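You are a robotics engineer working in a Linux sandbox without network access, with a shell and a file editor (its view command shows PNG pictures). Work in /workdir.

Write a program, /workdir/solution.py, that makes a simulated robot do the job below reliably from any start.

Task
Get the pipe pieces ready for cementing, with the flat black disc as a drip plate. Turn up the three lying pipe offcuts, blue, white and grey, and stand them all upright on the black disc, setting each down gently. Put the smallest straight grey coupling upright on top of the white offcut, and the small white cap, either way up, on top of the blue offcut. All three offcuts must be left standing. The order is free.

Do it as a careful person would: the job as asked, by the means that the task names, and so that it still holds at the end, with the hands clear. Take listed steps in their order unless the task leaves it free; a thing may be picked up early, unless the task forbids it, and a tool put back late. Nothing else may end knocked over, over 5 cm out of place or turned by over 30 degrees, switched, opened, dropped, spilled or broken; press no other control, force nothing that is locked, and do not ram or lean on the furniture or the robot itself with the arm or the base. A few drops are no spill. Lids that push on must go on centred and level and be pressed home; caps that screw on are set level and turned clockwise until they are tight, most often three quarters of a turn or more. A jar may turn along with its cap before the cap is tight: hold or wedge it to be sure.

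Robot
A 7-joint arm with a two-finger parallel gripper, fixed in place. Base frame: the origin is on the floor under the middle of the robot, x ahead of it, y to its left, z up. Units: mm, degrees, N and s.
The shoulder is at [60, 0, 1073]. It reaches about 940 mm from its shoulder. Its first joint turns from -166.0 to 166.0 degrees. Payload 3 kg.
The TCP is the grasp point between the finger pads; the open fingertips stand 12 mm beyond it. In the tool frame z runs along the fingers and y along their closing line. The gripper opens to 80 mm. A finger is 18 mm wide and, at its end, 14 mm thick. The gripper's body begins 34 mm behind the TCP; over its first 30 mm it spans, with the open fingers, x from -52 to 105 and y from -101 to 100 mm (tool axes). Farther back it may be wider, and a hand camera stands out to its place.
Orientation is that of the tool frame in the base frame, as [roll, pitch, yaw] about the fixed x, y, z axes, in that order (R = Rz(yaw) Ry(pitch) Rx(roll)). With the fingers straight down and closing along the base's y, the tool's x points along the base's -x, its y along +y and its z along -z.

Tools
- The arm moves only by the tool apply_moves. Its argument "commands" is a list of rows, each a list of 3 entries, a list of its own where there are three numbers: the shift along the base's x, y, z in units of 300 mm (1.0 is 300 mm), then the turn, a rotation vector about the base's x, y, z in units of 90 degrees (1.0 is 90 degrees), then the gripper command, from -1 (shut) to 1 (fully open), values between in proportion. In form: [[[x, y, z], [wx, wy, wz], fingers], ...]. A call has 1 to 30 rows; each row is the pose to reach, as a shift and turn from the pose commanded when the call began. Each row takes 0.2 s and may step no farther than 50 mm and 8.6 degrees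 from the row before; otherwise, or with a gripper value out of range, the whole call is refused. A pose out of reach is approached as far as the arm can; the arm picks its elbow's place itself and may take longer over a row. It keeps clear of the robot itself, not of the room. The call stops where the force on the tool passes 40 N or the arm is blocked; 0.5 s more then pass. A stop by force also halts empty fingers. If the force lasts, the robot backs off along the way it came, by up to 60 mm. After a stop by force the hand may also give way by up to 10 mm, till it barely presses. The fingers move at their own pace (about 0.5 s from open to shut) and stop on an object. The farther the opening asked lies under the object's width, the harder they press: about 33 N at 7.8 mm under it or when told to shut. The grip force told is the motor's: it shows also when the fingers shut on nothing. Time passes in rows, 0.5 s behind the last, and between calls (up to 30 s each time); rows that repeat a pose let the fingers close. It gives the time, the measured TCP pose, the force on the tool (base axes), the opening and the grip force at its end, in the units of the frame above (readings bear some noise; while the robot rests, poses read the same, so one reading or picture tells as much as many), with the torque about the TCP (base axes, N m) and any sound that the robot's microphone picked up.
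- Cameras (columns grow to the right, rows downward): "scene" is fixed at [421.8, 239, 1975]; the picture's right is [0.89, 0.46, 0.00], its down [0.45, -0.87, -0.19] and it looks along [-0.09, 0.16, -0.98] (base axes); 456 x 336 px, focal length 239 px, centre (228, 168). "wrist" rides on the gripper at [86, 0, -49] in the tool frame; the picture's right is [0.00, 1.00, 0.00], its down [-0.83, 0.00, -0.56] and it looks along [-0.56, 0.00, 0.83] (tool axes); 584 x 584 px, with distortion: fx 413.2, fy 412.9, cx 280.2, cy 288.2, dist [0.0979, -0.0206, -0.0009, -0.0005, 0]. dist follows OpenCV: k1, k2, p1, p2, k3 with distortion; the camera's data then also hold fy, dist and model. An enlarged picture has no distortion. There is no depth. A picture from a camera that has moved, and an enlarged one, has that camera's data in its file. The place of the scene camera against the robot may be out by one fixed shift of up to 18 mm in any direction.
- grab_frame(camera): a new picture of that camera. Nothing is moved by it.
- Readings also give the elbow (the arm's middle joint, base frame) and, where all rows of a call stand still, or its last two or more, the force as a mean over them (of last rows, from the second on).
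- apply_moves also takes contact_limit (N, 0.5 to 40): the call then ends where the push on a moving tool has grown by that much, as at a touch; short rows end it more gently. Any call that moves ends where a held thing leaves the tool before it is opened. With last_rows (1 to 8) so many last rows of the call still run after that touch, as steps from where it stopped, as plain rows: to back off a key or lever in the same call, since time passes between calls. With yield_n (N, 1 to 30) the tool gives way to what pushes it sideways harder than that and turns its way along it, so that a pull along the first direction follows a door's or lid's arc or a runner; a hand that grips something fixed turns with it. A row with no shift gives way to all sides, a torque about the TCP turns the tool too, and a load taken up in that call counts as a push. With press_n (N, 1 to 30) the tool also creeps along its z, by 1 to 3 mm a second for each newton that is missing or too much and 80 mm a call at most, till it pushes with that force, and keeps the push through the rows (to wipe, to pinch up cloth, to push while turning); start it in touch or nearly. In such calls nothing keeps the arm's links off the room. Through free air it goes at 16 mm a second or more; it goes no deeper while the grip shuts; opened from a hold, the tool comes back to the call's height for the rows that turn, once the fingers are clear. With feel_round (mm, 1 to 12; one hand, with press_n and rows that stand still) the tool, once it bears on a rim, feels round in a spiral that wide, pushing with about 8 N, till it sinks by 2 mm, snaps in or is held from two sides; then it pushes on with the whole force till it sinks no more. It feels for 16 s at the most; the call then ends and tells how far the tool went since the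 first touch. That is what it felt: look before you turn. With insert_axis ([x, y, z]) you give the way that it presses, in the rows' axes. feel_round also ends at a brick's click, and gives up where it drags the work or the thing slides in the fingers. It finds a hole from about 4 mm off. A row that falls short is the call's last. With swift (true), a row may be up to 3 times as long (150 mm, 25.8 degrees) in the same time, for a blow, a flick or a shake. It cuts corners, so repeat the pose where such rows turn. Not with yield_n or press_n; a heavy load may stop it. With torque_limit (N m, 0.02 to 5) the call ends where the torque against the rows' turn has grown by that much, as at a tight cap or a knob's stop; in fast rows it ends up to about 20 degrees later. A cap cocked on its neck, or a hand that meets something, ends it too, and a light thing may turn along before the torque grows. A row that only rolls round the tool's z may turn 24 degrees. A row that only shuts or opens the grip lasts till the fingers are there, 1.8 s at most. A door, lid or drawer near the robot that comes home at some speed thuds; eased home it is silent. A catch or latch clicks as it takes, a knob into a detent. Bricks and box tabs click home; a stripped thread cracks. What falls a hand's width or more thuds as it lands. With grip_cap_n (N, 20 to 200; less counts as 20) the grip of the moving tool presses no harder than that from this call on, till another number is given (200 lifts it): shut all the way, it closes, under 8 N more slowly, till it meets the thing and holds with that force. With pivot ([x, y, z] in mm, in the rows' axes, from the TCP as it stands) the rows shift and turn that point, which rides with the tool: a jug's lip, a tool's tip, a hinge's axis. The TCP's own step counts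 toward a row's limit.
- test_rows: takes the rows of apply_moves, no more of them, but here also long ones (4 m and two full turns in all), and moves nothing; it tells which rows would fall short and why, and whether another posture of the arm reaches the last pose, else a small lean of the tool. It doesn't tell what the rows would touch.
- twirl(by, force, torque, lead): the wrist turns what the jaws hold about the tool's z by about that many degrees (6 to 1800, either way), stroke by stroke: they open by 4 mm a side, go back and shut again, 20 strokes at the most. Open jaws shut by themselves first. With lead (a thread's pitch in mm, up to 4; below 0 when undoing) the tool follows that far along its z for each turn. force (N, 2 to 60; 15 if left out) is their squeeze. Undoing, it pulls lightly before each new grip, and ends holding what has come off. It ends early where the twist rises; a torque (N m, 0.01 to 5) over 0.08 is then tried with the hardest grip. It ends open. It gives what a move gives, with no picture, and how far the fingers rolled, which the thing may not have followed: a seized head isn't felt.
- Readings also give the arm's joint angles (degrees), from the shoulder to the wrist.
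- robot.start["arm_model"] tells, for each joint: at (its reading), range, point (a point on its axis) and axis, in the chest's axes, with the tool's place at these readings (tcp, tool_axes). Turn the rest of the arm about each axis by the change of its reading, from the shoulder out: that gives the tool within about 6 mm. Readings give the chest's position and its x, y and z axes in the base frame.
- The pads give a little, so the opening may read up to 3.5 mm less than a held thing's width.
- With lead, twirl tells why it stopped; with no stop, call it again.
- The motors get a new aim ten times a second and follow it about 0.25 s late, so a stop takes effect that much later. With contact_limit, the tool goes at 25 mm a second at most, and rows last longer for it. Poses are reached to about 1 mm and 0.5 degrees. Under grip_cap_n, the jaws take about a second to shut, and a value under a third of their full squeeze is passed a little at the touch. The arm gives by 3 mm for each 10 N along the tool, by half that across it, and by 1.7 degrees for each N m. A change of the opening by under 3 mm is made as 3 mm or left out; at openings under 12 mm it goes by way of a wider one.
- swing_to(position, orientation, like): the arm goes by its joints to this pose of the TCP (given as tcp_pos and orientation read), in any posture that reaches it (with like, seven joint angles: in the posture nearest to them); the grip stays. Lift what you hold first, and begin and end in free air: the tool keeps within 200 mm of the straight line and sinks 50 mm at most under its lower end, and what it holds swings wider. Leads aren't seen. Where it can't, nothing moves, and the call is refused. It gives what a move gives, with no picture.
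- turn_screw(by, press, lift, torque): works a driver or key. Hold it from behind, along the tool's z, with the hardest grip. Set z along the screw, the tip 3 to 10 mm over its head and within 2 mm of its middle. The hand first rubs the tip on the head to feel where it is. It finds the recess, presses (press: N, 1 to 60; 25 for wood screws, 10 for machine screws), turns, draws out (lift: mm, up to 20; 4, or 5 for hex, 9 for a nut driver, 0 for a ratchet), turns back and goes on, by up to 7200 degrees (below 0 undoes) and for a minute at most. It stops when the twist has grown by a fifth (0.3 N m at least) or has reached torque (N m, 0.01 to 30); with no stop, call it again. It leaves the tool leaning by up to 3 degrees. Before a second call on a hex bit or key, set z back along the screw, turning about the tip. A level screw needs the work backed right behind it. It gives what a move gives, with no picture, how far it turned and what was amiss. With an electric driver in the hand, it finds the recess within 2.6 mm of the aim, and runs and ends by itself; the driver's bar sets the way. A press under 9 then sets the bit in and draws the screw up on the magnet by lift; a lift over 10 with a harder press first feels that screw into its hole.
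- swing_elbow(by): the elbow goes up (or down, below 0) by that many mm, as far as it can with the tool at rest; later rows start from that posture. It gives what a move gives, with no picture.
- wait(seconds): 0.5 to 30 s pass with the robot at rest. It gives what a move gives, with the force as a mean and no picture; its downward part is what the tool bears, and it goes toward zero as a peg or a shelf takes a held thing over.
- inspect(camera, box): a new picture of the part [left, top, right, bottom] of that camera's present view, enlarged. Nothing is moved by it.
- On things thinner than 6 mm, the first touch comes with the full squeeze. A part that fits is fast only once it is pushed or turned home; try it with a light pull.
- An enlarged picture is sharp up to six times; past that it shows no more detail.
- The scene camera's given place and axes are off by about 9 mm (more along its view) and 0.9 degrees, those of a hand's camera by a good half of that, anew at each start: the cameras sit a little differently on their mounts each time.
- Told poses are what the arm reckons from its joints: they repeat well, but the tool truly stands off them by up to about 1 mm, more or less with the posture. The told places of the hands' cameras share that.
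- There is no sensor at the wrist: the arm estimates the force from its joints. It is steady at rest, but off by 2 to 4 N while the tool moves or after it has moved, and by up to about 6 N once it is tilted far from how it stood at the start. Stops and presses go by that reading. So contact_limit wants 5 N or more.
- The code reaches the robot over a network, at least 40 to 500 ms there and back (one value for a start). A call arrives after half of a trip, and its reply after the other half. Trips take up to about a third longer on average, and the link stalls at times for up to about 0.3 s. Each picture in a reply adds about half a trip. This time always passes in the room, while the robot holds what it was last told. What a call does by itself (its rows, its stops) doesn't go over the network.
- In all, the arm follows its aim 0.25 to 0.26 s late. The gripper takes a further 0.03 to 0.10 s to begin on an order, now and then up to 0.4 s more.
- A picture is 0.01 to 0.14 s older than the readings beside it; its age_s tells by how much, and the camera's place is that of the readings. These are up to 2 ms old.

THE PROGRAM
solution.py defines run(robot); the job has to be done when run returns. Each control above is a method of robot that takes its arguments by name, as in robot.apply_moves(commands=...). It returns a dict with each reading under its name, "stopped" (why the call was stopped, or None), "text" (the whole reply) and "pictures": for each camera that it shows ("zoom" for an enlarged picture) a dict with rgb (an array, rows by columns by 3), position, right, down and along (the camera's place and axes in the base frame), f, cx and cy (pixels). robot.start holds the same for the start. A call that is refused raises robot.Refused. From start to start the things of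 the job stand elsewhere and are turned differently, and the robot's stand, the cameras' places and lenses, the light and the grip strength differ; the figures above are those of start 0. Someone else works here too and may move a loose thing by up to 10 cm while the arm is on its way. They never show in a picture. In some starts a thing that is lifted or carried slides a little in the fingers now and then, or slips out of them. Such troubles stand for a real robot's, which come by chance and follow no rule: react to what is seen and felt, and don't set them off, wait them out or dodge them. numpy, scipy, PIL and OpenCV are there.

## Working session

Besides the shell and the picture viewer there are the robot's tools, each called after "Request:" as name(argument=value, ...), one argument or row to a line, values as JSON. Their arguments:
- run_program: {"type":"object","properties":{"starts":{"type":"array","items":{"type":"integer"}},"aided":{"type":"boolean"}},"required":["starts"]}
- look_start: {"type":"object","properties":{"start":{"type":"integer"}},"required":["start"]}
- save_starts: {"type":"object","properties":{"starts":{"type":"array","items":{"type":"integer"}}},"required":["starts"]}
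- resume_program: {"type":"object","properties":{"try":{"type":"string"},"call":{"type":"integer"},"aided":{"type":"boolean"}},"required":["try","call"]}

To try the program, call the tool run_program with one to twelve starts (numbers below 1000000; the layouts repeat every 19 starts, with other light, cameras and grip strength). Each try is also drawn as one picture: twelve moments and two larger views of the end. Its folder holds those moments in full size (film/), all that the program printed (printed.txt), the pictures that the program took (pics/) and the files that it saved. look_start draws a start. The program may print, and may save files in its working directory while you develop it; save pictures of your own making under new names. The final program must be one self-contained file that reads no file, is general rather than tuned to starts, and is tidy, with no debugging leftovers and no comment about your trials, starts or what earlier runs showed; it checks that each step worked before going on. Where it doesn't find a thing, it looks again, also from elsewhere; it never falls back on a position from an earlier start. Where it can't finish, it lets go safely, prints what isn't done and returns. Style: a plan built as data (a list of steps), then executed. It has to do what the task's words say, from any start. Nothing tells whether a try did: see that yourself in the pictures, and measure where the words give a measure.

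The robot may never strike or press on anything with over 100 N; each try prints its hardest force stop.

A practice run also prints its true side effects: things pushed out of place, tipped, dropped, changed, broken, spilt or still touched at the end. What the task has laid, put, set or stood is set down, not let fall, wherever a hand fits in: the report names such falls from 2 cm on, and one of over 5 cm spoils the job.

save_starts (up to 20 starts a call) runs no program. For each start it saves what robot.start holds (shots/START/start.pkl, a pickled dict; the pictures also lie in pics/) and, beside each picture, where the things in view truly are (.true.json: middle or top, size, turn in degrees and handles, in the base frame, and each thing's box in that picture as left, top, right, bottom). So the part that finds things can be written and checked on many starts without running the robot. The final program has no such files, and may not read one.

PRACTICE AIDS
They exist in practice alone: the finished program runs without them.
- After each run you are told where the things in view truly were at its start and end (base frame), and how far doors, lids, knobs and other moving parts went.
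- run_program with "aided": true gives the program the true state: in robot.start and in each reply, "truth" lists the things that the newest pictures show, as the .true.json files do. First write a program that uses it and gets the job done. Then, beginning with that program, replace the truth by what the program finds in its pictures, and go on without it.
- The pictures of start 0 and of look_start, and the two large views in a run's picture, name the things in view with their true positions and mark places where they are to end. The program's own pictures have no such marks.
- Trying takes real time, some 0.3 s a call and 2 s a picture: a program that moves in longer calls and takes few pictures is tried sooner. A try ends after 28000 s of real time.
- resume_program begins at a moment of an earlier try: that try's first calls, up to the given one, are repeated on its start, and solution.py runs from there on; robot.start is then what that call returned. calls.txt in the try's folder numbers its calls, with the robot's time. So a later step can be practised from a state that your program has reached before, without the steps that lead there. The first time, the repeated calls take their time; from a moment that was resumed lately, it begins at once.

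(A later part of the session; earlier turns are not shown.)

```bash
cd /workdir; cat dev/p7_job.py
```

```text
# --------------------------------------------------------------------------- doing the job

MOST_MISHAPS = 12                                        # for any one thing
ELBOW_ROOM = 220.0                                       # things this close may bar the way to another

# Leans for taking a thing, in groups; the most wished first.
TO_TURN_UP = (42, 46, 38, 52, 58), (-60,)
ONTO_DISC = (35, 45, 20), (-35,)
OUT_OF_TRAY = (-15, 8, 0), (-30, -38), (16, 25, 35)
ONTO_OFFCUT = (-38, -30, -45), (-15, 8, 0), (16, 25, 35)
TO_LAY_DOWN = ((46, -58, 39),)
TO_SHIFT_STANDING = ((8, 0, 16, -15, -25, 25, -35, 35, -45),)
TO_SHIFT_LYING = ((90, 75, 62, -75, 50, -60),)


class Job(Scout):
    """Works through a plan, always from what the room is seen to be like."""

    def __init__(self, robot, plan):
        super().__init__(robot)
        self.plan = plan
        self.mishaps = Counter()
        self.failed_poses = []
        self.blank_readings = 0
        self.sought = None              # a thing that others are being put aside for

    # ---- choosing how to take a thing and where to put it

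    def places_on_base(self, step):
        """Where the thing's middle may go, and a cost for each place; the cheapest first."""
        base, rise = self.room.tubes[step.base], UP * step.thing.length / 2
        if step.base != DISC:
            return (base.top + rise)[None], np.zeros(1)
        ahead = bearing(base.centre - self.planner.arm.shoulder)
        wished = {other.thing: base.top + other.spot[0] * heading(ahead) + other.spot[1] * heading(ahead + 90)
                  for other in self.plan if other.base == DISC and not self.is_done(other)}
        feet = np.vstack([wished.pop(step.thing)] + [base.top + out * heading(ahead + np.arange(0.0, 360, 600 / out))
                                                     for out in (15, 30, 48)])
        free = self.free_around(feet + 12 * UP, step.thing, DISC)
        cost = np.linalg.norm(feet - feet[0], axis=1) / 12 + np.maximum(48 - free, 0) / 2
        for spot in wished.values():
            cost += np.maximum(64 - np.linalg.norm(feet - spot, axis=1), 0) / 4
        best = ranked(np.where(free > 30, cost, np.inf))
        return feet[best] + rise, cost[best]

    def places_on_bench(self, tube, upright):
        """Free places on the bench near the thing, to put it down and take it anew."""
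        room = self.room
        feet = room.bench.point(np.arange(110.0, 300, 45)[:, None], np.arange(*room.span, 40)).reshape(-1, 3)
        free = self.free_around(feet + 3 * UP, tube.kind) - (0 if upright else tube.kind.length / 2)
        reach = np.linalg.norm((feet - self.planner.arm.shoulder)[:, :2], axis=1)
        cost = (np.linalg.norm((feet - tube.centre)[:, :2], axis=1) / 200 + np.abs(reach - 600) / 200
                + np.maximum(120 - free, 0) / 15)
        best = ranked(np.where(free > 45, cost, np.inf))[:12]
        return feet[best] + UP * (tube.kind.length / 2 if upright else tube.kind.radius * FLAT), cost[best]

    def free_around(self, points, *ignored):
        """Distance from the points to the tray and to the other things."""
        free = [tube.distance(points) for kind, tube in self.room.tubes.items() if kind not in ignored]
        return np.min(free + [self.room.tray.beyond(points, TRAY_OUTSIDE)], axis=0)

    def failures(self, poses):
        """How often a pose like each of these has been tried in vain."""
        return np.array([sum(stretch(pose, failed, 15, 15) < 1 for failed in self.failed_poses) for pose in poses])

    def ways_to_place(self, held, places, upright, slack=0.0):
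        """(middle, azimuth) pairs for setting the held thing down, the best first."""
        places, shape = list(zip(*places)), hand_shape(release_opening(held.kind)) - (0, 0, 0, slack)
        for first in range(0, len(places), 8):
            centres, azimuths, costs = map(np.array, zip(*[
                (centre, azimuth, cost) for centre, cost in places[first:first + 8]
                for azimuth in self.planner.azimuths(centre)]))
            poses = place_poses(held, centres, azimuths, upright)
            costs = costs + self.planner.rate(standoff(poses), poses, shape) + self.failures(poses)
            if np.isfinite(costs).any():
                return [(centres[i], azimuths[i]) for i in ranked(costs)]
        return []

    def ways_to_pick(self, tube, grip):
        """Poses for taking the thing in this grip, the best first; those that failed twice are left out."""
        poses = pick_poses(tube, grip, self.planner.azimuths(tube.centre, 7.5))
        cost = self.planner.rate(self.planner.hover(poses), poses, hand_shape(grip.opening))
        failures = self.failures(poses)
        cost += np.where(failures < 2, failures, np.inf) + np.abs(poses[:, 3] - self.hand.pose[3]) / 1000
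        return poses[ranked(cost)]

    def choose_grip(self, kind, step=None):
        """A grip and poses that take the thing to its base or, failing that, aside; None if there are none."""
        room, tube = self.room, self.room.tubes[kind]
        if room.borne_by(kind):
            return None
        options = []                                        # leans, places and whether it ends upright
        if tube.upright and tube.way < 0:
            options.append((TO_LAY_DOWN, self.places_on_bench(tube, False), False))
        elif tube.unread:                                   # all its sides show once it stands free
            options.append((TO_SHIFT_STANDING if tube.upright else TO_TURN_UP, self.places_on_bench(tube, True), True))
        elif step is not None and self.is_ready(step.base):
            leans = (TO_TURN_UP if not tube.upright else ONTO_DISC if step.base == DISC
                     else OUT_OF_TRAY if room.tray.holds(tube.centre) else ONTO_OFFCUT)
            options.append((leans, self.places_on_base(step), True))
        options.append((TO_SHIFT_STANDING if tube.upright else TO_SHIFT_LYING,
                        self.places_on_bench(tube, tube.upright), tube.upright))
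        for leans, places, upright in options:
            for grip in (grip for group in leans for grip in grips(kind, group)):
                poses = self.ways_to_pick(tube, grip)
                with room.without(kind):
                    if len(poses) and self.ways_to_place(as_held(tube, grip, poses[0, :3], tool_axes(poses[0])),
                                                         places, upright):
                        return grip, poses
        return self.choose_askew_grip(tube)

    def choose_askew_grip(self, tube):
        """A grip and poses that get a short, lying thing out of where no square grip fits; None if there are none."""
        if not tube.upright and tube.kind.short:
            for short, opening, lean in itertools.product((0.0, 8.0, 16.0), (42.0, 50.0, 58.0), TO_SHIFT_LYING[0]):
                grip = Grip(lean, tube.kind.length / 2 - short, opening, askew=True)
                poses = self.ways_to_pick(tube, grip)
                if len(poses):
                    return grip, poses
        return None

    def choose_blocker(self, kind, spared):
        """The thing to put aside first so that this one can be taken; None if that would not help."""
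        room = self.room
        gaps = {other: apart(tube.centre, room.tubes[kind].centre) for other, tube in room.tubes.items()
                if other in TOP_DOWN and other not in (kind, DISC, *spared)}
        near = [other for other in sorted(gaps, key=gaps.get) if gaps[other] < ELBOW_ROOM]
        with room.without(*near):
            if not near or self.choose_grip(kind) is None:
                return None
        for other in near:
            with room.without(other, *room.borne_by(other)):
                if self.choose_grip(kind) is not None:
                    return other
        return near[0]

    def strokes(self, tube):
        """Free strokes along the ground that give the thing more room, the best first."""
        room, skin = self.room, tube.skin()
        first, step = (room.tray.yaw, 9) if tube.upright else (bearing(tube.axis), 30 if tube.kind.short else 90)
        strokes = np.vstack([length * heading(first + np.arange(0.0, 360, step)) for length in (26.0, 42.0, 60.0)])
        brink, cost = min(10.0, room.bench.depth(skin).min() - 5), np.full(len(strokes), np.inf)
        with room.without(DISC):
            for i, stroke in enumerate(strokes):
                swept = skin[skin[:, 2] > tube.centre[2]] + np.linspace(STILL, stroke, 8)[1:, None]
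                gain = room.crowding(tube.centre) - room.crowding(tube.centre + stroke)
                if gain > 0.01 and room.distances(swept).min() > 1.5 and room.bench.depth(skin + stroke).min() > brink:
                    cost[i] = np.linalg.norm(stroke) / 1500 - gain
        return strokes[ranked(cost)]

    def choose_rake(self, tube):
        """Poses to begin in, a stroke, whether the fingers go on top for want of room behind, and their opening."""
        planner = self.planner
        with self.room.without(tube.kind):
            for on_top, stroke, opening in itertools.product((False, True), self.strokes(tube), (FULL_OPENING, 0.0)):
                shape = hand_shape(opening)
                poses = rake_poses(tube, bearing(stroke), planner.azimuths(tube.centre).mean(), opening, on_top)
                for way in (STILL, stroke):
                    poses = poses[planner.gap(shifted(poses, way), shape[::9]) > 0]
                cost = sum(planner.rate(ends, poses, shape) for ends in (planner.hover(poses), shifted(poses, stroke)))
                if np.isfinite(cost).any():
                    cost += np.abs(poses[:, 4:]).sum(1) / 60 + self.failures(poses)
                    return poses[ranked(cost)], stroke + 3 * unit(stroke), on_top, opening
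        raise Trouble(f"found no way to take the {tube.kind.name}")

    # ---- picking and placing

    def take(self, kind, step=None, spared=()):
        """Pick the thing up. If there is no way to it, put aside what bars it, or get it into the open."""
        for _ in range(6):
            if choice := self.choose_grip(kind, step):
                self.pick(kind, *choice)
                if choice[0].askew:
                    self.let_go()
                return
            if blocker := self.choose_blocker(kind, spared):
                self.sought = self.sought or kind
                spared += (blocker,)
                self.find(blocker)
                self.take(blocker, None, spared + (kind,))
                if self.hand.held is not None:
                    self.put_aside()
            else:
                self.rake(kind)
            self.find(kind)
        raise Trouble(f"the {kind.name} is still out of the fingers' reach")

    def rake(self, kind):
        """Draw the thing with a fingertip to where there is more room round it."""
        hand, room = self.hand, self.room
        poses, stroke, on_top, opening = self.choose_rake(room.tubes[kind])
        self.failed_poses.append(poses[0])
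        hand.set_fingers(opening)
        hovers = self.planner.hover(poses)
        pose = poses[(hovers == self.approach(kind, hovers)).all(1).argmax()]
        if hand.feel_toward(shifted(pose, 5 * on_top * UP), 6, 2.5):
            raise Knock(f"the hand met something over the {kind.name}")
        if on_top:
            hand.feel_toward(shifted(pose, -6 * UP), 5, 0.6)
            pose = shifted(hand.pose, -1.0 * UP)
        if hand.feel_toward(shifted(pose, stroke), 9, 2.5):
            raise Knock(f"the {kind.name} met something as it was drawn")
        room.tubes[kind] = replace(room.tubes[kind], centre=room.tubes[kind].centre + stroke)
        self.failed_poses.pop()
        back = shifted(hand.pose, 4 * UP if on_top else -2 * unit(stroke))
        hand.follow([hand.pose, back, shifted(back, (self.planner.hover(pose) - pose)[:3])], 0.5)

    def pick(self, kind, grip, poses):
        hand, room = self.hand, self.room
        self.failed_poses.append(poses[0])
        hand.set_fingers(grip.opening)
        hover = self.approach(kind, self.planner.hover(poses))
        tube = room.tubes[kind]
        poses = pick_poses(tube, grip, hover[3] + np.array([-20.0, 0.0, 20.0]))
        pose = poses[np.abs(poses[:, 3] - hover[3]).argmin()]
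        hand.settle_at(self.planner.hover(pose, 0.7 * HOVER))
        if not hand.feel_toward(pose, 10, 5.0):
            hand.settle_at(pose)
        elif hand.pose[2] < pose[2] + 8:                    # the fingertips are on the ground already
            hand.settle_at(shifted(hand.pose, 2 * UP))
        else:
            raise Knock(f"the fingers met something over the {kind.name}")
        held = as_held(tube, grip, hand.origin, hand.axes)
        hand.set_fingers(0.0)
        if not -4.2 < hand.width - 2 * kind.radius < (kind.length if grip.askew else 4.2):
            hand.set_fingers(grip.opening)
            raise Knock(f"the fingers did not close on the {kind.name}")
        hand.held = held
        del room.tubes[kind]
        self.failed_poses.pop()
        hand.follow([hand.pose, self.planner.hover(pose, 25.0)], 0.6)

    def measure_load(self):
        """See how the held thing sits now; the pads keep it centred along their closing line."""
        fit = fit_load(self.hand.picture(), self.hand.held)
        if fit.support > 0.4:
            leeway = np.array([np.inf, 2.0, np.inf])
            self.hand.held = replace(fit.tube, centre=np.clip(fit.tube.centre, -leeway, leeway))

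    def set_down(self, places, upright, base=None):
        """Carry the held thing to one of the places, lower it till it touches, and let go."""
        hand, room, kind = self.hand, self.room, self.hand.held.kind
        self.measure_load()
        ways = self.ways_to_place(hand.held, places, upright) or self.ways_to_place(hand.held, places, upright, 2.5)
        if not ways:
            raise Unreachable(f"found no place for the {kind.name}")
        goals = standoff(place_poses(hand.held, *map(np.array, zip(*ways)), upright))
        if base is None:
            goal, shift = self.travel(goals), STILL
        else:
            before = room.tubes[base]
            goal = self.approach(base, goals)
            shift = room.tubes[base].centre - before.centre
        centre, azimuth = ways[np.abs(goals - goal).sum(1).argmin()]
        centre = centre + shift
        self.failed_poses.append(place_poses(hand.held, [centre], [azimuth], upright)[0])
        for _ in range(2):
            self.measure_load()
            (pose,) = place_poses(hand.held, [centre], [azimuth], upright)
            if self.planner.gap(pose[None], hand_shape(release_opening(kind)))[0] < -3.5:
                raise Trouble(f"the {kind.name} has slid too far in the fingers")
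            above = shifted(pose, 13 * UP)
            if above[2] > hand.pose[2] + 3:                 # it has slid down, so rise before going across
                hand.settle_at(shifted(hand.pose, (above - hand.pose)[2] * UP))
            hand.settle_at(above)
        if not hand.feel_toward(shifted(pose, -10 * UP), 5, 0.8):
            hand.follow([hand.pose, shifted(pose, 25 * UP)], 0.5)
            raise Knock(f"the {kind.name} met nothing to stand on")
        placed = Tube(kind, centre, UP if upright else heading(bearing(hand.load[0].axis)), hand.held.way)
        room.tubes[kind], hand.held = placed, None
        self.failed_poses.pop()
        room.doubtful.add(kind)
        hand.set_fingers(release_opening(kind))
        hand.follow([hand.pose, standoff(hand.pose)], 0.5)
        if self.sight(hand.picture(), placed, 5, strict=True):
            room.note(placed)

    def put_aside(self):
        """Set the held thing on the bench: standing if it is held about upright or is to be read, else lying."""
        (tube,) = self.hand.load
        steep = tube.unread or (abs(tube.axis[2]) > (0.3 if tube.kind.short else 0.7) and tube.way >= 0)
        for upright in (steep, not steep):
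            with suppress(Unreachable):
                return self.set_down(self.places_on_bench(tube, upright), upright)
        self.let_go()
        raise Knock(f"the {tube.kind.name} had to be put down askew")

    def let_go(self):
        """Lower the held thing, however it sits in the fingers, till it touches the bench, and leave it."""
        hand, room, kind = self.hand, self.room, self.hand.held.kind
        centres, costs = self.places_on_bench(hand.load[0], False)
        turns = np.array([0.0, -50.0, 50.0])
        azimuths = np.tile(hand.pose[3] + turns, len(centres))
        poses = posed(np.repeat(centres, len(turns), axis=0) + 90 * UP, azimuths, *hand.pose[4:])
        poses[:, :3] -= tool_axes(poses) @ hand.held.centre
        with suppress(Unreachable):
            self.travel(poses[ranked((costs[:, None] + np.abs(turns) / 50).ravel() + self.planner.strain(poses))])
        while hand.pose[2] > room.bench.top and not hand.feel_toward(shifted(hand.pose, -40 * UP), 6, 2.0):
            pass
        room.tubes[kind], hand.held = room.landed(hand.load[0]), None
        room.doubtful.add(kind)
        hand.set_fingers(hand.width + 13)
        hand.follow([hand.pose, standoff(hand.pose)], 0.5)

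    # ---- working through the plan

    def is_done(self, step):
        return (self.room.stands_on(step.thing, step.base) and self.is_ready(step.base)
                and (not step.thing.marked or self.room.tubes[step.thing].way > 0))

    def is_ready(self, base):
        return all(self.is_done(step) for step in self.plan if step.thing == base)

    def next_step(self):
        """The first step that is open, can be tried and has not been given up; a sought thing's comes first."""
        steps = [step for step in self.plan if not self.is_done(step) and self.mishaps[step.thing] < MOST_MISHAPS]
        sought = [step for step in steps if step.thing == self.sought]
        return next(iter(sought + [step for step in steps if self.is_ready(step.base)]), None)

    def do(self, step):
        hand, room = self.hand, self.room
        if step.base not in room.tubes:
            self.find(step.base)
        if hand.held is None:
            self.find(step.thing)
            if room.tubes[step.thing].unread:
                self.read_way_up(step.thing)
                self.blank_readings += room.tubes[step.thing].unread
            if room.tubes[step.thing].unread and self.blank_readings > 3:
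                print(f"The print on the {step.thing.name} does not show, so its way up is a guess.")
                room.tubes[step.thing] = replace(room.tubes[step.thing], way=1)
            if self.is_done(step):
                return
            self.take(step.thing, step)
        if hand.held is None:                               # it was only got into the open
            return
        if self.is_ready(step.base) and hand.held.way >= 0 and not hand.held.unread:
            with suppress(Unreachable):
                return self.set_down(self.places_on_base(step), True, step.base)
        self.mishaps[step.thing] += 1
        self.put_aside()

    def recover(self, trouble):
        """After a mishap: back away, and doubt whatever may have been knocked."""
        hand, room = self.hand, self.room
        if hand.dropped is not None:
            room.tubes[hand.dropped.kind] = room.landed(hand.dropped)
            room.doubtful.add(hand.dropped.kind)
            hand.dropped = None
        if isinstance(trouble, Knock):
            room.doubtful |= {kind for kind, tube in room.tubes.items()
                              if kind in TOP_DOWN and apart(tube.centre, hand.origin) < 150}
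        if self.planner.gap(hand.pose[None], hand.shape)[0] < 20:
            ways_out = [[hand.pose, away] for away in (shifted(hand.pose, 50 * UP), standoff(hand.pose))]
            with suppress(Trouble):
                hand.follow(max(ways_out, key=lambda path: self.planner.gap(sampled(path)[1:], hand.shape).min()), 0.5)

    def attempt(self, subject, action, *arguments):
        """Run one piece of work; a mishap is told, counted against its subject and recovered from."""
        try:
            action(*arguments)
            return True
        except Trouble as trouble:
            print(f"Trying again: {trouble}.")
            self.mishaps[subject] += trouble.weight
            self.recover(trouble)
            return False

    def work(self):
        hand, room = self.hand, self.room
        if not any(self.attempt(None, self.survey) for _ in range(4)):
            return
        reviewed = False
        for _ in range(MOST_MISHAPS * 12):
            step = self.next_step()
            in_doubt = [kind for kind in TOP_DOWN if kind in room.doubtful and self.mishaps[kind] < MOST_MISHAPS
                        and (step is None or kind != step.thing)]
            if in_doubt:
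                self.attempt(in_doubt[0], self.find, in_doubt[0])
            elif hand.held is not None and (step is None or step.thing != hand.held.kind or self.flipped):
                self.attempt(hand.held.kind, self.put_aside)
            elif step is not None:
                if self.attempt(step.thing, self.do, step):
                    self.sought = None
                reviewed = False
            elif not reviewed:
                room.doubtful |= set(TOP_DOWN)
                reviewed = True
            else:
                return


def run(robot):
    job = Job(robot, PLAN)
    try:
        job.work()
    except Exception as error:                              # whatever it was, leave the room safe
        print(f"Stopped early: {error!r}.")
    if job.hand.held is not None:
        with suppress(Trouble):
            job.let_go()
    for step in PLAN:
        if not job.is_done(step) or step.thing in job.room.doubtful:
            print(f"Not done: the {step.thing.name} is not seen standing on the {step.base.name}.")
```

```bash
cd /workdir; cat dev/p6_*.py
```

```text
# --------------------------------------------------------------------------- finding things

CLOSE, WIDE = 250.0, 420.0                               # distances to look from
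FREE_AIR = (120.0, 250.0)                                # from the bench's front edge and top
SURVEY_STOPS = ((260, -420), (70, -280), (260, -140), (50, 0), (260, 140), (30, 280), (260, 420))    # depth, along
CALIBRATION_VIEWS = ((260, 0, -60), (150, 34, -60), (150, 0, 50), (150, 34, 150))    # distance, slant, azimuth


class Scout:
    """Takes the hand through the room, and keeps up with what its camera shows there."""

    def __init__(self, robot):
        self.hand = Hand(robot)
        first = [Picture(data) for data in robot.start["pictures"].values()]
        self.room = Room(replace(find_bench(first), doubt=60.0))
        self.planner = Planner(Arm(robot.start), self.room)

    def go_to(self, goals):
        """Go to the first of these poses that there is a way to."""
        hand = self.hand
        for path in filter(hand.can_follow, self.planner.routes(hand.pose, hand.joints, goals, hand.shape)):
            hand.follow(path)
            return path[-1]
        raise Unreachable("found no clear way")

    @property
    def planned_joints(self):
        return self.planner.arm.solve(self.hand.pose[None])[1][0]

    @property
    def flipped(self):
        """Whether the wrist or the shoulder has strayed out of the posture that moves are planned in."""
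        return np.abs(self.hand.joints - self.planned_joints).max() > 90

    def free_air(self, like):
        """Poses high over the front of the bench, turned about as this one is; the easiest first."""
        bench = self.room.bench
        aside, tilt = np.array(list(itertools.product((0, -150, 150), (0, -20, 20, -40, 40)))).T
        poses = posed(bench.point(FREE_AIR[0], bench.along(like[:3]) + aside, FREE_AIR[1]), like[3], like[4] + tilt)
        return poses[ranked(self.planner.strain(poses) + np.abs(aside) / 150 + np.abs(tilt) / 40)]

    def travel(self, goals):
        """Go to one of the poses, by way of free air if need be; there a flipped, empty arm is swung back."""
        hand = self.hand
        if hand.held is None and self.flipped:
            with suppress(Unreachable):
                self.go_to(self.free_air(hand.pose))
                if self.flipped:
                    hand.change_posture(self.planned_joints)
        with suppress(Unreachable):
            return self.go_to(goals)
        if len(goals):
            self.go_to(self.free_air((hand.pose + goals[0]) / 2))
        return self.go_to(goals)

    def look_at(self, target, distance, slant=0.0, azimuth=None):
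        """A picture of the target, past whatever is held."""
        hand = self.hand
        shape, sides = (hand_shape(FULL_OPENING), (0.0,)) if hand.held is None else (hand.shape, (-0.38, 0.38))
        azimuth = hand.pose[3] if azimuth is None else azimuth
        self.travel(self.planner.viewpoints(target, distance, slant, azimuth, shape, sides))
        if hand.held is None:
            hand.set_fingers(FULL_OPENING)
        return hand.picture()

    def look_closely(self, tube, azimuth=None):
        if tube.upright and tube.kind != DISC:
            return self.look_at(tube.top, CLOSE, 22.0, azimuth)
        return self.look_at(tube.centre, CLOSE + tube.kind.radius, 0.0, azimuth)

    def another_azimuth(self, target):
        choices = self.planner.azimuths(target)[4:-4]
        return self.planner.random.choice(choices[np.abs(choices - self.hand.pose[3]) > 60])

    def survey(self):
        """Map the bench, the tray and the things, and measure how the hand camera is mounted."""
        room, self.hand.mount = self.room, np.zeros(6)
        pictures = [self.look_at(room.bench.point(*stop), WIDE) for stop in SURVEY_STOPS]
        room.warmth = np.median([np.median(picture.tones[..., 1][picture.open_view > 0]) for picture in pictures])
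        self.map_furniture(pictures, 25.0)
        room.tubes = assign(candidates(pictures, (CAP, WHITE), room))
        self.find(CAP)
        self.calibrate(room.tubes[CAP])
        for picture in pictures:
            picture.correct(self.hand.mount)
        self.map_furniture(pictures, 0.0)
        room.tubes = assign(candidates(pictures, KINDS, room, [room.tubes[CAP]])) | {CAP: room.tubes[CAP]}
        if COUPLING in room.tubes and room.tubes[COUPLING].upright:
            room.tubes[COUPLING] = replace(room.tubes[COUPLING], way=1)
        room.elbows = find_elbows(pictures, room)
        room.tubes = {kind: tube for kind, tube in room.tubes.items() if not any(map(tube.overlaps, room.elbows))}
        places = room.bench.along(np.array([room.tray.centre] + [tube.centre for tube in room.tubes.values()]))
        room.span = places.min(), places.max()

    def map_furniture(self, pictures, doubt):
        room = self.room
        room.bench = replace(find_bench(pictures, room.bench), doubt=doubt + 10)
        tray = find_tray(pictures, room)
        if tray is None:
            raise Trouble("the tray was not found")
        room.tray = replace(tray, doubt=doubt / 2)
        room.bench = replace(room.bench, low_from=room.bench.along(tray.centre) - TRAY_OUTSIDE[1] - doubt)

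    def calibrate(self, tube):
        """Find the camera's mounting error from how one thing seems to shift between views."""
        ahead, height, sightings = bearing(tube.centre - self.planner.arm.shoulder), tube.centre[2], []
        for distance, slant, turn in CALIBRATION_VIEWS:
            picture = self.look_at(tube.centre, distance, slant, ahead + turn)
            fit = fit_tube(picture, tube, [(18 * way, STILL) for way in np.eye(3)], picture.open_view)
            sightings.append((picture, (fit.tube.centre - picture.origin) @ picture.axes))
            mount, centre, misfit = solve_mount(sightings, height)
            if not fit.good or misfit > 4:
                raise Trouble("the views for the camera's calibration disagree")
            self.hand.mount, tube = mount, replace(tube, centre=centre)
        self.room.note(replace(tube, centre=np.r_[centre[:2], height]))

    def certain_tubes(self):
        room = self.room
        tubes = [tube for kind, tube in room.tubes.items() if kind not in room.doubtful | {DISC}]
        return tubes + room.elbows + self.hand.load

    def view_of(self, picture, tube):
        """The part of the picture in which nothing known stands before this thing."""
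        def distance(other):
            return np.linalg.norm(other.centre - picture.origin)

        view = picture.view_past([other for other in self.certain_tubes() if other.kind != tube.kind
                                  and (tube.kind == DISC or distance(other) < distance(tube))])
        for wall in self.room.tray.walls_between(picture.origin, tube.centre):
            picture.cover(view, wall)
        return view

    def sight(self, picture, tube, reach, strict=False):
        """Whether the thing is within `reach` of this place, where it is then noted; None if out of view."""
        view = self.view_of(picture, tube)
        fit = refit(picture, tube, reach, view)
        if not fit.shows(0.35):
            return None
        if ((fit.clear if strict else fit.good) and has_its_colour(picture, fit.tube, view, self.room.warmth)
                and not any(fit.tube.overlaps(arm) for arm in self.room.elbows)):
            self.room.note(fit.tube)
            return True
        return False

    def views_for(self, kind):
        """Pictures of where the thing was last, of its surroundings, and then of the whole bench."""
        room, last = self.room, self.room.tubes.get(kind)
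        looks = []
        if last is not None:
            looks += [lambda: self.look_closely(last),
                      lambda: self.look_closely(last, self.another_azimuth(last.centre)),
                      lambda: self.look_at(last.centre, WIDE, 0.0, self.another_azimuth(last.centre))]
        alongs = room.bench.along(room.tray.centre) + np.arange(-850.0, 151, 200)
        places = room.bench.point(np.array([[20.0], [210.0], [400.0]]), alongs).reshape(-1, 3)
        near = self.hand.origin if last is None else last.centre
        looks += [partial(self.look_at, place, 0.8 * WIDE, 0.0, room.bench.yaw)
                  for place in sorted(places, key=partial(apart, near))]
        for look in looks:
            try:
                yield look()
            except Unreachable:
                continue

    def find(self, kind):
        """Get a close look at the thing, searching ever wider if it is not where it was."""
        room, last, rejected = self.room, self.room.tubes.get(kind), []
        room.doubtful |= {kind} if kind == DISC else {kind, *room.borne_by(kind)}
        for picture in self.views_for(kind):
            for other in TOP_DOWN:
                if other in room.doubtful and other in room.tubes:
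                    self.sight(picture, room.tubes[other], 20 if other == kind else 6, strict=True)
            if kind not in room.doubtful:
                return
            fits = candidates([picture], room.doubtful, room, self.certain_tubes())
            tube = assign([fit for fit in fits if fit.tube.kind != kind
                           or not any(fit.tube.overlaps(other) for other in rejected)]).get(kind)
            if tube is not None:
                if last is not None and last.upright and tube.upright and abs(last.centre[2] - tube.centre[2]) < 8:
                    tube = replace(tube, way=last.way)      # shifted, not fallen
                room.tubes[kind] = tube
                for _ in range(2):
                    if self.sight(self.look_closely(tube, self.another_azimuth(tube.centre)), tube, 20, strict=True):
                        return
                rejected.append(tube)
        raise Missing(f"the {kind.name} was not found")

    def approach(self, kind, goals):
        """Go to one of the poses beside the thing, and make sure that it is still there."""
        hand, room = self.hand, self.room
        opening, before = hand.opening, room.tubes[kind]
        goal = self.travel(goals)
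        if hand.held is None and self.flipped:
            self.travel(goal[None])
        if self.sight(hand.picture(), before, 8) is False:
            self.find(kind)
            after = room.tubes[kind]
            if np.linalg.norm(after.centre - before.centre) > 5 or abs(after.axis @ before.axis) < 0.99:
                raise Trouble(f"the {kind.name} has moved")
            hand.set_fingers(opening)
            self.travel(goal[None])
        return goal

    def read_way_up(self, kind):
        """Tell a fallen coupling's ends apart by its print, looking at one side after another."""
        hand, room, tube = self.hand, self.room, self.room.tubes[kind]
        poses = self.planner.viewpoints(tube.centre, 150.0, 48.0, hand.pose[3], hand_shape(FULL_OPENING))
        eyes = poses[:, :3] + tool_axes(poses) @ CAMERA_PLACE
        new_sides = unit(eyes - tube.centre) @ tube.normals(8).T > 0.48
        with suppress(Unreachable):
            while new_sides.any() and room.tubes[kind].unread:
                gain = new_sides.sum(1)
                pose = self.travel(poses[ranked(np.where(gain > 0, np.linspace(0, 8, len(gain)) - gain, np.inf))])
                new_sides[:, new_sides[(poses == pose).all(1).argmax()]] = False
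                hand.set_fingers(FULL_OPENING)
                picture = hand.picture()
                if self.sight(picture, room.tubes[kind], 4):
                    tube = room.tubes[kind]
                    room.tubes[kind] = replace(tube, way=print_side(picture, tube, self.view_of(picture, tube)))
```

View /workdir/runs/039_start503/film.png

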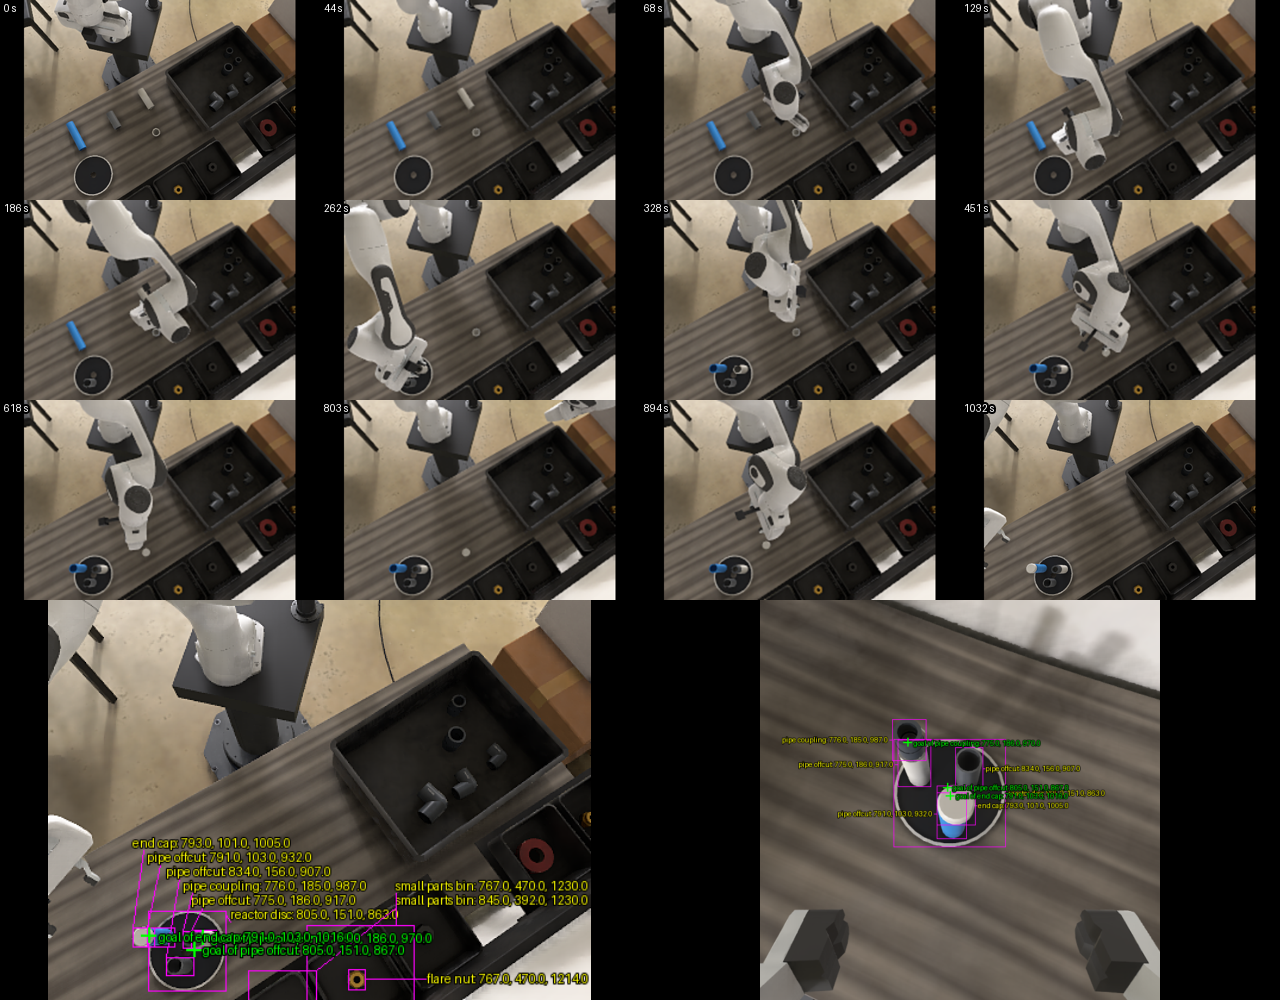

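```bash
cd /workdir; cut -c1-110 runs/039_start503/calls.txt | sed -n '1,5p;200,612p' | awk '{print}' | cut -c1-70 | paste - - - | cut -c1-200 | head -150; ls runs/039_start503/pics | head -8
```

```text
1 0.7 s test_rows	2 3.9 s apply_moves	3 5.1 s wait
4 5.5 s grab_frame	5 6.0 s test_rows	200 339.3 s apply_moves
201 339.6 s test_rows	202 341.9 s apply_moves	203 343.5 s swing_elbow
204 344.8 s wait	205 345.1 s grab_frame	206 346.9 s apply_moves
207 349.7 s apply_moves	208 351.1 s apply_moves	209 352.7 s apply_moves
210 353.9 s wait	211 354.2 s grab_frame	212 355.3 s test_rows
213 357.6 s apply_moves	214 362.0 s apply_moves	215 366.4 s apply_moves
216 367.7 s wait	217 368.0 s grab_frame	218 370.5 s apply_moves
219 371.7 s wait	220 372.0 s grab_frame	221 377.9 s apply_moves
222 379.3 s apply_moves	223 381.2 s apply_moves	224 382.5 s wait
225 382.8 s grab_frame	226 383.6 s test_rows	227 386.5 s apply_moves
228 387.9 s apply_moves	229 389.1 s wait	230 389.4 s grab_frame
231 391.5 s apply_moves	232 391.9 s test_rows	233 393.6 s apply_moves
234 395.0 s apply_moves	235 397.8 s apply_moves	236 399.2 s apply_moves
237 400.8 s apply_moves	238 402.1 s wait	239 402.4 s grab_frame
240 404.2 s apply_moves	241 407.0 s apply_moves	242 408.9 s apply_moves
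243 410.5 s apply_moves	244 411.7 s wait	245 412.0 s grab_frame
246 413.4 s test_rows	247 414.9 s apply_moves	248 418.5 s apply_moves
249 419.1 s apply_moves	250 419.8 s test_rows	251 422.2 s apply_moves
252 423.8 s apply_moves	253 425.1 s wait	254 425.4 s grab_frame
255 426.3 s test_rows	256 428.5 s apply_moves	257 429.7 s wait
258 430.1 s grab_frame	259 431.5 s test_rows	260 433.5 s apply_moves
261 434.9 s apply_moves	262 438.7 s apply_moves	263 442.5 s apply_moves
264 446.3 s apply_moves	265 447.6 s apply_moves	266 449.6 s apply_moves
267 451.0 s wait	268 451.3 s grab_frame	269 452.5 s test_rows
270 455.7 s apply_moves	271 458.9 s apply_moves	272 460.2 s wait
273 460.4 s grab_frame	274 461.6 s test_rows	275 463.3 s apply_moves
276 464.7 s apply_moves	277 467.9 s apply_moves	278 470.9 s apply_moves
279 472.3 s apply_moves	280 474.0 s apply_moves	281 475.3 s wait
282 475.6 s grab_frame	283 476.4 s test_rows	284 478.0 s apply_moves
285 479.4 s apply_moves	286 483.2 s apply_moves	287 487.0 s apply_moves
288 488.4 s apply_moves	289 490.0 s apply_moves	290 491.3 s wait
291 491.6 s grab_frame	292 492.4 s test_rows	293 495.2 s apply_moves
294 496.5 s wait	295 496.8 s grab_frame	296 498.0 s test_rows
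297 500.0 s apply_moves	298 501.2 s wait	299 501.5 s grab_frame
300 502.7 s test_rows	301 505.5 s apply_moves	302 506.8 s wait
303 507.1 s grab_frame	304 508.3 s test_rows	305 510.7 s apply_moves
306 512.0 s wait	307 512.3 s grab_frame	308 513.4 s test_rows
309 517.0 s apply_moves	310 518.3 s wait	311 518.6 s grab_frame
312 519.8 s test_rows	313 521.8 s apply_moves	314 523.1 s wait
315 523.4 s grab_frame	316 524.6 s test_rows	317 527.2 s apply_moves
318 528.5 s wait	319 528.8 s grab_frame	320 530.1 s test_rows
321 532.5 s apply_moves	322 533.7 s wait	323 534.0 s grab_frame
324 535.2 s test_rows	325 538.8 s apply_moves	326 542.5 s apply_moves
327 543.8 s wait	328 544.0 s grab_frame	329 545.1 s test_rows
330 549.1 s apply_moves	331 550.5 s wait	332 550.8 s grab_frame
333 552.0 s test_rows	334 556.6 s apply_moves	335 557.9 s wait
336 558.2 s grab_frame	337 559.6 s test_rows	338 564.4 s apply_moves
339 565.8 s swing_elbow	340 567.1 s wait	341 567.4 s grab_frame
342 568.6 s test_rows	343 572.1 s apply_moves	344 575.8 s apply_moves
345 577.2 s wait	346 577.4 s grab_frame	347 578.7 s test_rows
348 580.6 s apply_moves	349 581.9 s wait	350 582.2 s grab_frame
351 583.6 s test_rows	352 585.6 s apply_moves	353 586.9 s wait
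354 587.3 s grab_frame	355 588.5 s test_rows	356 591.6 s apply_moves
357 593.0 s wait	358 593.2 s grab_frame	359 594.5 s test_rows
360 596.6 s apply_moves	361 597.9 s wait	362 598.1 s grab_frame
363 599.3 s test_rows	364 601.3 s apply_moves	365 602.7 s wait
366 603.0 s grab_frame	367 604.1 s test_rows	368 608.9 s apply_moves
369 610.2 s wait	370 610.5 s grab_frame	371 611.8 s test_rows
372 613.4 s apply_moves	373 614.7 s apply_moves	374 618.2 s apply_moves
375 621.6 s apply_moves	376 623.0 s apply_moves	377 624.6 s apply_moves
378 625.8 s wait	379 626.1 s grab_frame	380 627.5 s test_rows
381 629.6 s apply_moves	382 631.0 s apply_moves	383 635.1 s apply_moves
384 639.1 s apply_moves	385 643.1 s apply_moves	386 644.5 s apply_moves
387 646.7 s apply_moves	388 647.9 s wait	389 648.2 s grab_frame
390 649.5 s test_rows	391 651.0 s apply_moves	392 652.4 s apply_moves
393 655.8 s apply_moves	394 659.2 s apply_moves	395 660.6 s apply_moves
396 662.2 s apply_moves	397 663.5 s wait	398 663.8 s grab_frame
399 664.9 s test_rows	400 666.9 s apply_moves	401 668.2 s wait
402 668.5 s grab_frame	403 669.6 s test_rows	404 672.4 s apply_moves
405 673.7 s wait	406 674.0 s grab_frame	407 675.1 s test_rows
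408 678.7 s apply_moves	409 680.0 s wait	410 680.3 s grab_frame
411 681.6 s test_rows	412 685.2 s apply_moves	413 686.5 s wait
414 686.7 s grab_frame	415 688.0 s test_rows	416 691.6 s apply_moves
417 692.9 s wait	418 693.2 s grab_frame	419 694.6 s test_rows
420 697.2 s apply_moves	421 698.5 s wait	422 698.7 s grab_frame
423 700.1 s test_rows	424 702.5 s apply_moves	425 703.8 s wait
426 704.1 s grab_frame	427 705.5 s test_rows	428 709.0 s apply_moves
429 710.3 s wait	430 710.6 s grab_frame	431 711.8 s test_rows
432 715.2 s apply_moves	433 718.6 s apply_moves	434 719.9 s wait
435 720.2 s grab_frame	436 722.9 s test_rows	437 724.6 s apply_moves
438 728.9 s apply_moves	439 730.0 s swing_elbow	440 733.0 s apply_moves
441 734.0 s swing_elbow	442 736.8 s apply_moves	443 737.9 s swing_elbow
444 739.9 s apply_moves	445 741.2 s wait	446 741.4 s grab_frame
447 742.6 s test_rows	448 748.5 s apply_moves	449 749.8 s wait
450 750.1 s grab_frame	451 757.2 s test_rows	452 762.8 s apply_moves
453 764.2 s swing_elbow	454 765.6 s wait	455 765.9 s grab_frame
456 767.1 s test_rows	457 770.7 s apply_moves	458 774.4 s apply_moves
459 775.6 s wait	460 775.9 s grab_frame	461 777.2 s test_rows
462 780.8 s apply_moves	463 784.4 s apply_moves	464 785.7 s wait
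465 785.9 s grab_frame	466 787.1 s test_rows	467 790.1 s apply_moves
468 791.4 s wait	469 791.7 s grab_frame	470 793.1 s test_rows
471 795.2 s apply_moves	472 796.4 s wait	473 796.7 s grab_frame
474 798.2 s test_rows	475 800.2 s apply_moves	476 801.4 s wait
477 801.8 s grab_frame	478 803.1 s test_rows	479 807.8 s apply_moves
480 809.1 s wait	481 809.4 s grab_frame	482 810.7 s test_rows
483 812.4 s apply_moves	484 813.8 s apply_moves	485 816.8 s apply_moves
486 819.8 s apply_moves	487 821.2 s apply_moves	488 822.9 s apply_moves
489 824.1 s wait	490 824.4 s grab_frame	491 825.7 s test_rows
492 827.3 s apply_moves	493 828.7 s apply_moves	494 832.5 s apply_moves
495 833.9 s apply_moves	496 835.5 s apply_moves	497 836.8 s wait
498 837.0 s grab_frame	499 838.8 s apply_moves	500 839.1 s test_rows
501 840.8 s apply_moves	502 842.2 s apply_moves	503 845.2 s apply_moves
504 848.2 s apply_moves	505 849.6 s apply_moves	506 851.2 s apply_moves
507 852.5 s wait	508 852.8 s grab_frame	509 854.6 s apply_moves
510 857.4 s apply_moves	511 858.9 s apply_moves	512 860.3 s apply_moves
513 861.9 s apply_moves	514 863.1 s wait	515 863.4 s grab_frame
516 864.7 s test_rows	517 866.1 s apply_moves	518 868.8 s apply_moves
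519 869.5 s test_rows	520 871.8 s apply_moves	521 873.4 s apply_moves
522 874.7 s wait	523 874.9 s grab_frame	524 876.0 s test_rows
525 878.2 s apply_moves	526 879.5 s wait	527 879.8 s grab_frame
528 881.2 s test_rows	529 882.8 s apply_moves	530 884.2 s apply_moves
531 888.4 s apply_moves	532 892.6 s apply_moves	533 894.0 s apply_moves
534 895.5 s apply_moves	535 896.9 s wait	536 897.2 s grab_frame
537 898.7 s test_rows	538 900.3 s apply_moves	539 901.7 s apply_moves
540 905.3 s apply_moves	541 908.9 s apply_moves	542 910.3 s apply_moves
543 911.9 s apply_moves	544 913.1 s wait	545 913.4 s grab_frame
546 914.3 s test_rows	547 917.5 s apply_moves	548 918.8 s wait
549 919.1 s grab_frame	550 920.0 s test_rows	551 923.6 s apply_moves
552 924.9 s wait	553 925.1 s grab_frame	554 926.8 s apply_moves
555 927.2 s test_rows	556 928.8 s apply_moves	557 930.2 s apply_moves
558 933.6 s apply_moves	559 936.9 s apply_moves	560 938.4 s apply_moves
561 940.0 s apply_moves	562 941.2 s wait	563 941.5 s grab_frame
564 943.4 s apply_moves	565 944.7 s apply_moves	566 947.6 s apply_moves
567 949.0 s apply_moves	568 950.6 s apply_moves	569 951.9 s wait
570 952.2 s grab_frame	571 954.0 s test_rows	572 955.8 s apply_moves
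573 959.5 s apply_moves	574 963.5 s apply_moves	575 967.5 s apply_moves
576 969.4 s apply_moves	577 970.6 s wait	578 970.9 s grab_frame
579 973.7 s apply_moves	580 975.0 s wait	581 975.3 s grab_frame
582 977.9 s apply_moves	583 979.2 s apply_moves	584 981.1 s apply_moves
585 982.3 s wait	586 982.7 s grab_frame	587 983.6 s test_rows
588 986.3 s apply_moves	589 987.7 s apply_moves	590 989.0 s wait
591 989.3 s grab_frame	592 990.9 s test_rows	593 992.5 s apply_moves
594 993.9 s apply_moves	595 997.7 s apply_moves	596 1001.5 s apply_moves
597 1003.0 s apply_moves	598 1004.6 s apply_moves	599 1005.8 s wait
600 1006.1 s grab_frame	601 1012.0 s test_rows	602 1013.5 s apply_moves
603 1016.7 s apply_moves	604 1019.9 s apply_moves	605 1023.5 s apply_moves
606 1025.1 s apply_moves	607 1026.4 s wait	608 1026.7 s grab_frame
609 1027.7 s test_rows	610 1029.8 s apply_moves	611 1031.2 s wait
612 1031.4 s grab_frame		
000_scene.json
000_scene.png
000_wrist.json
000_wrist.png
005_wrist.json
005_wrist.png
009_wrist.json
009_wrist.png
```

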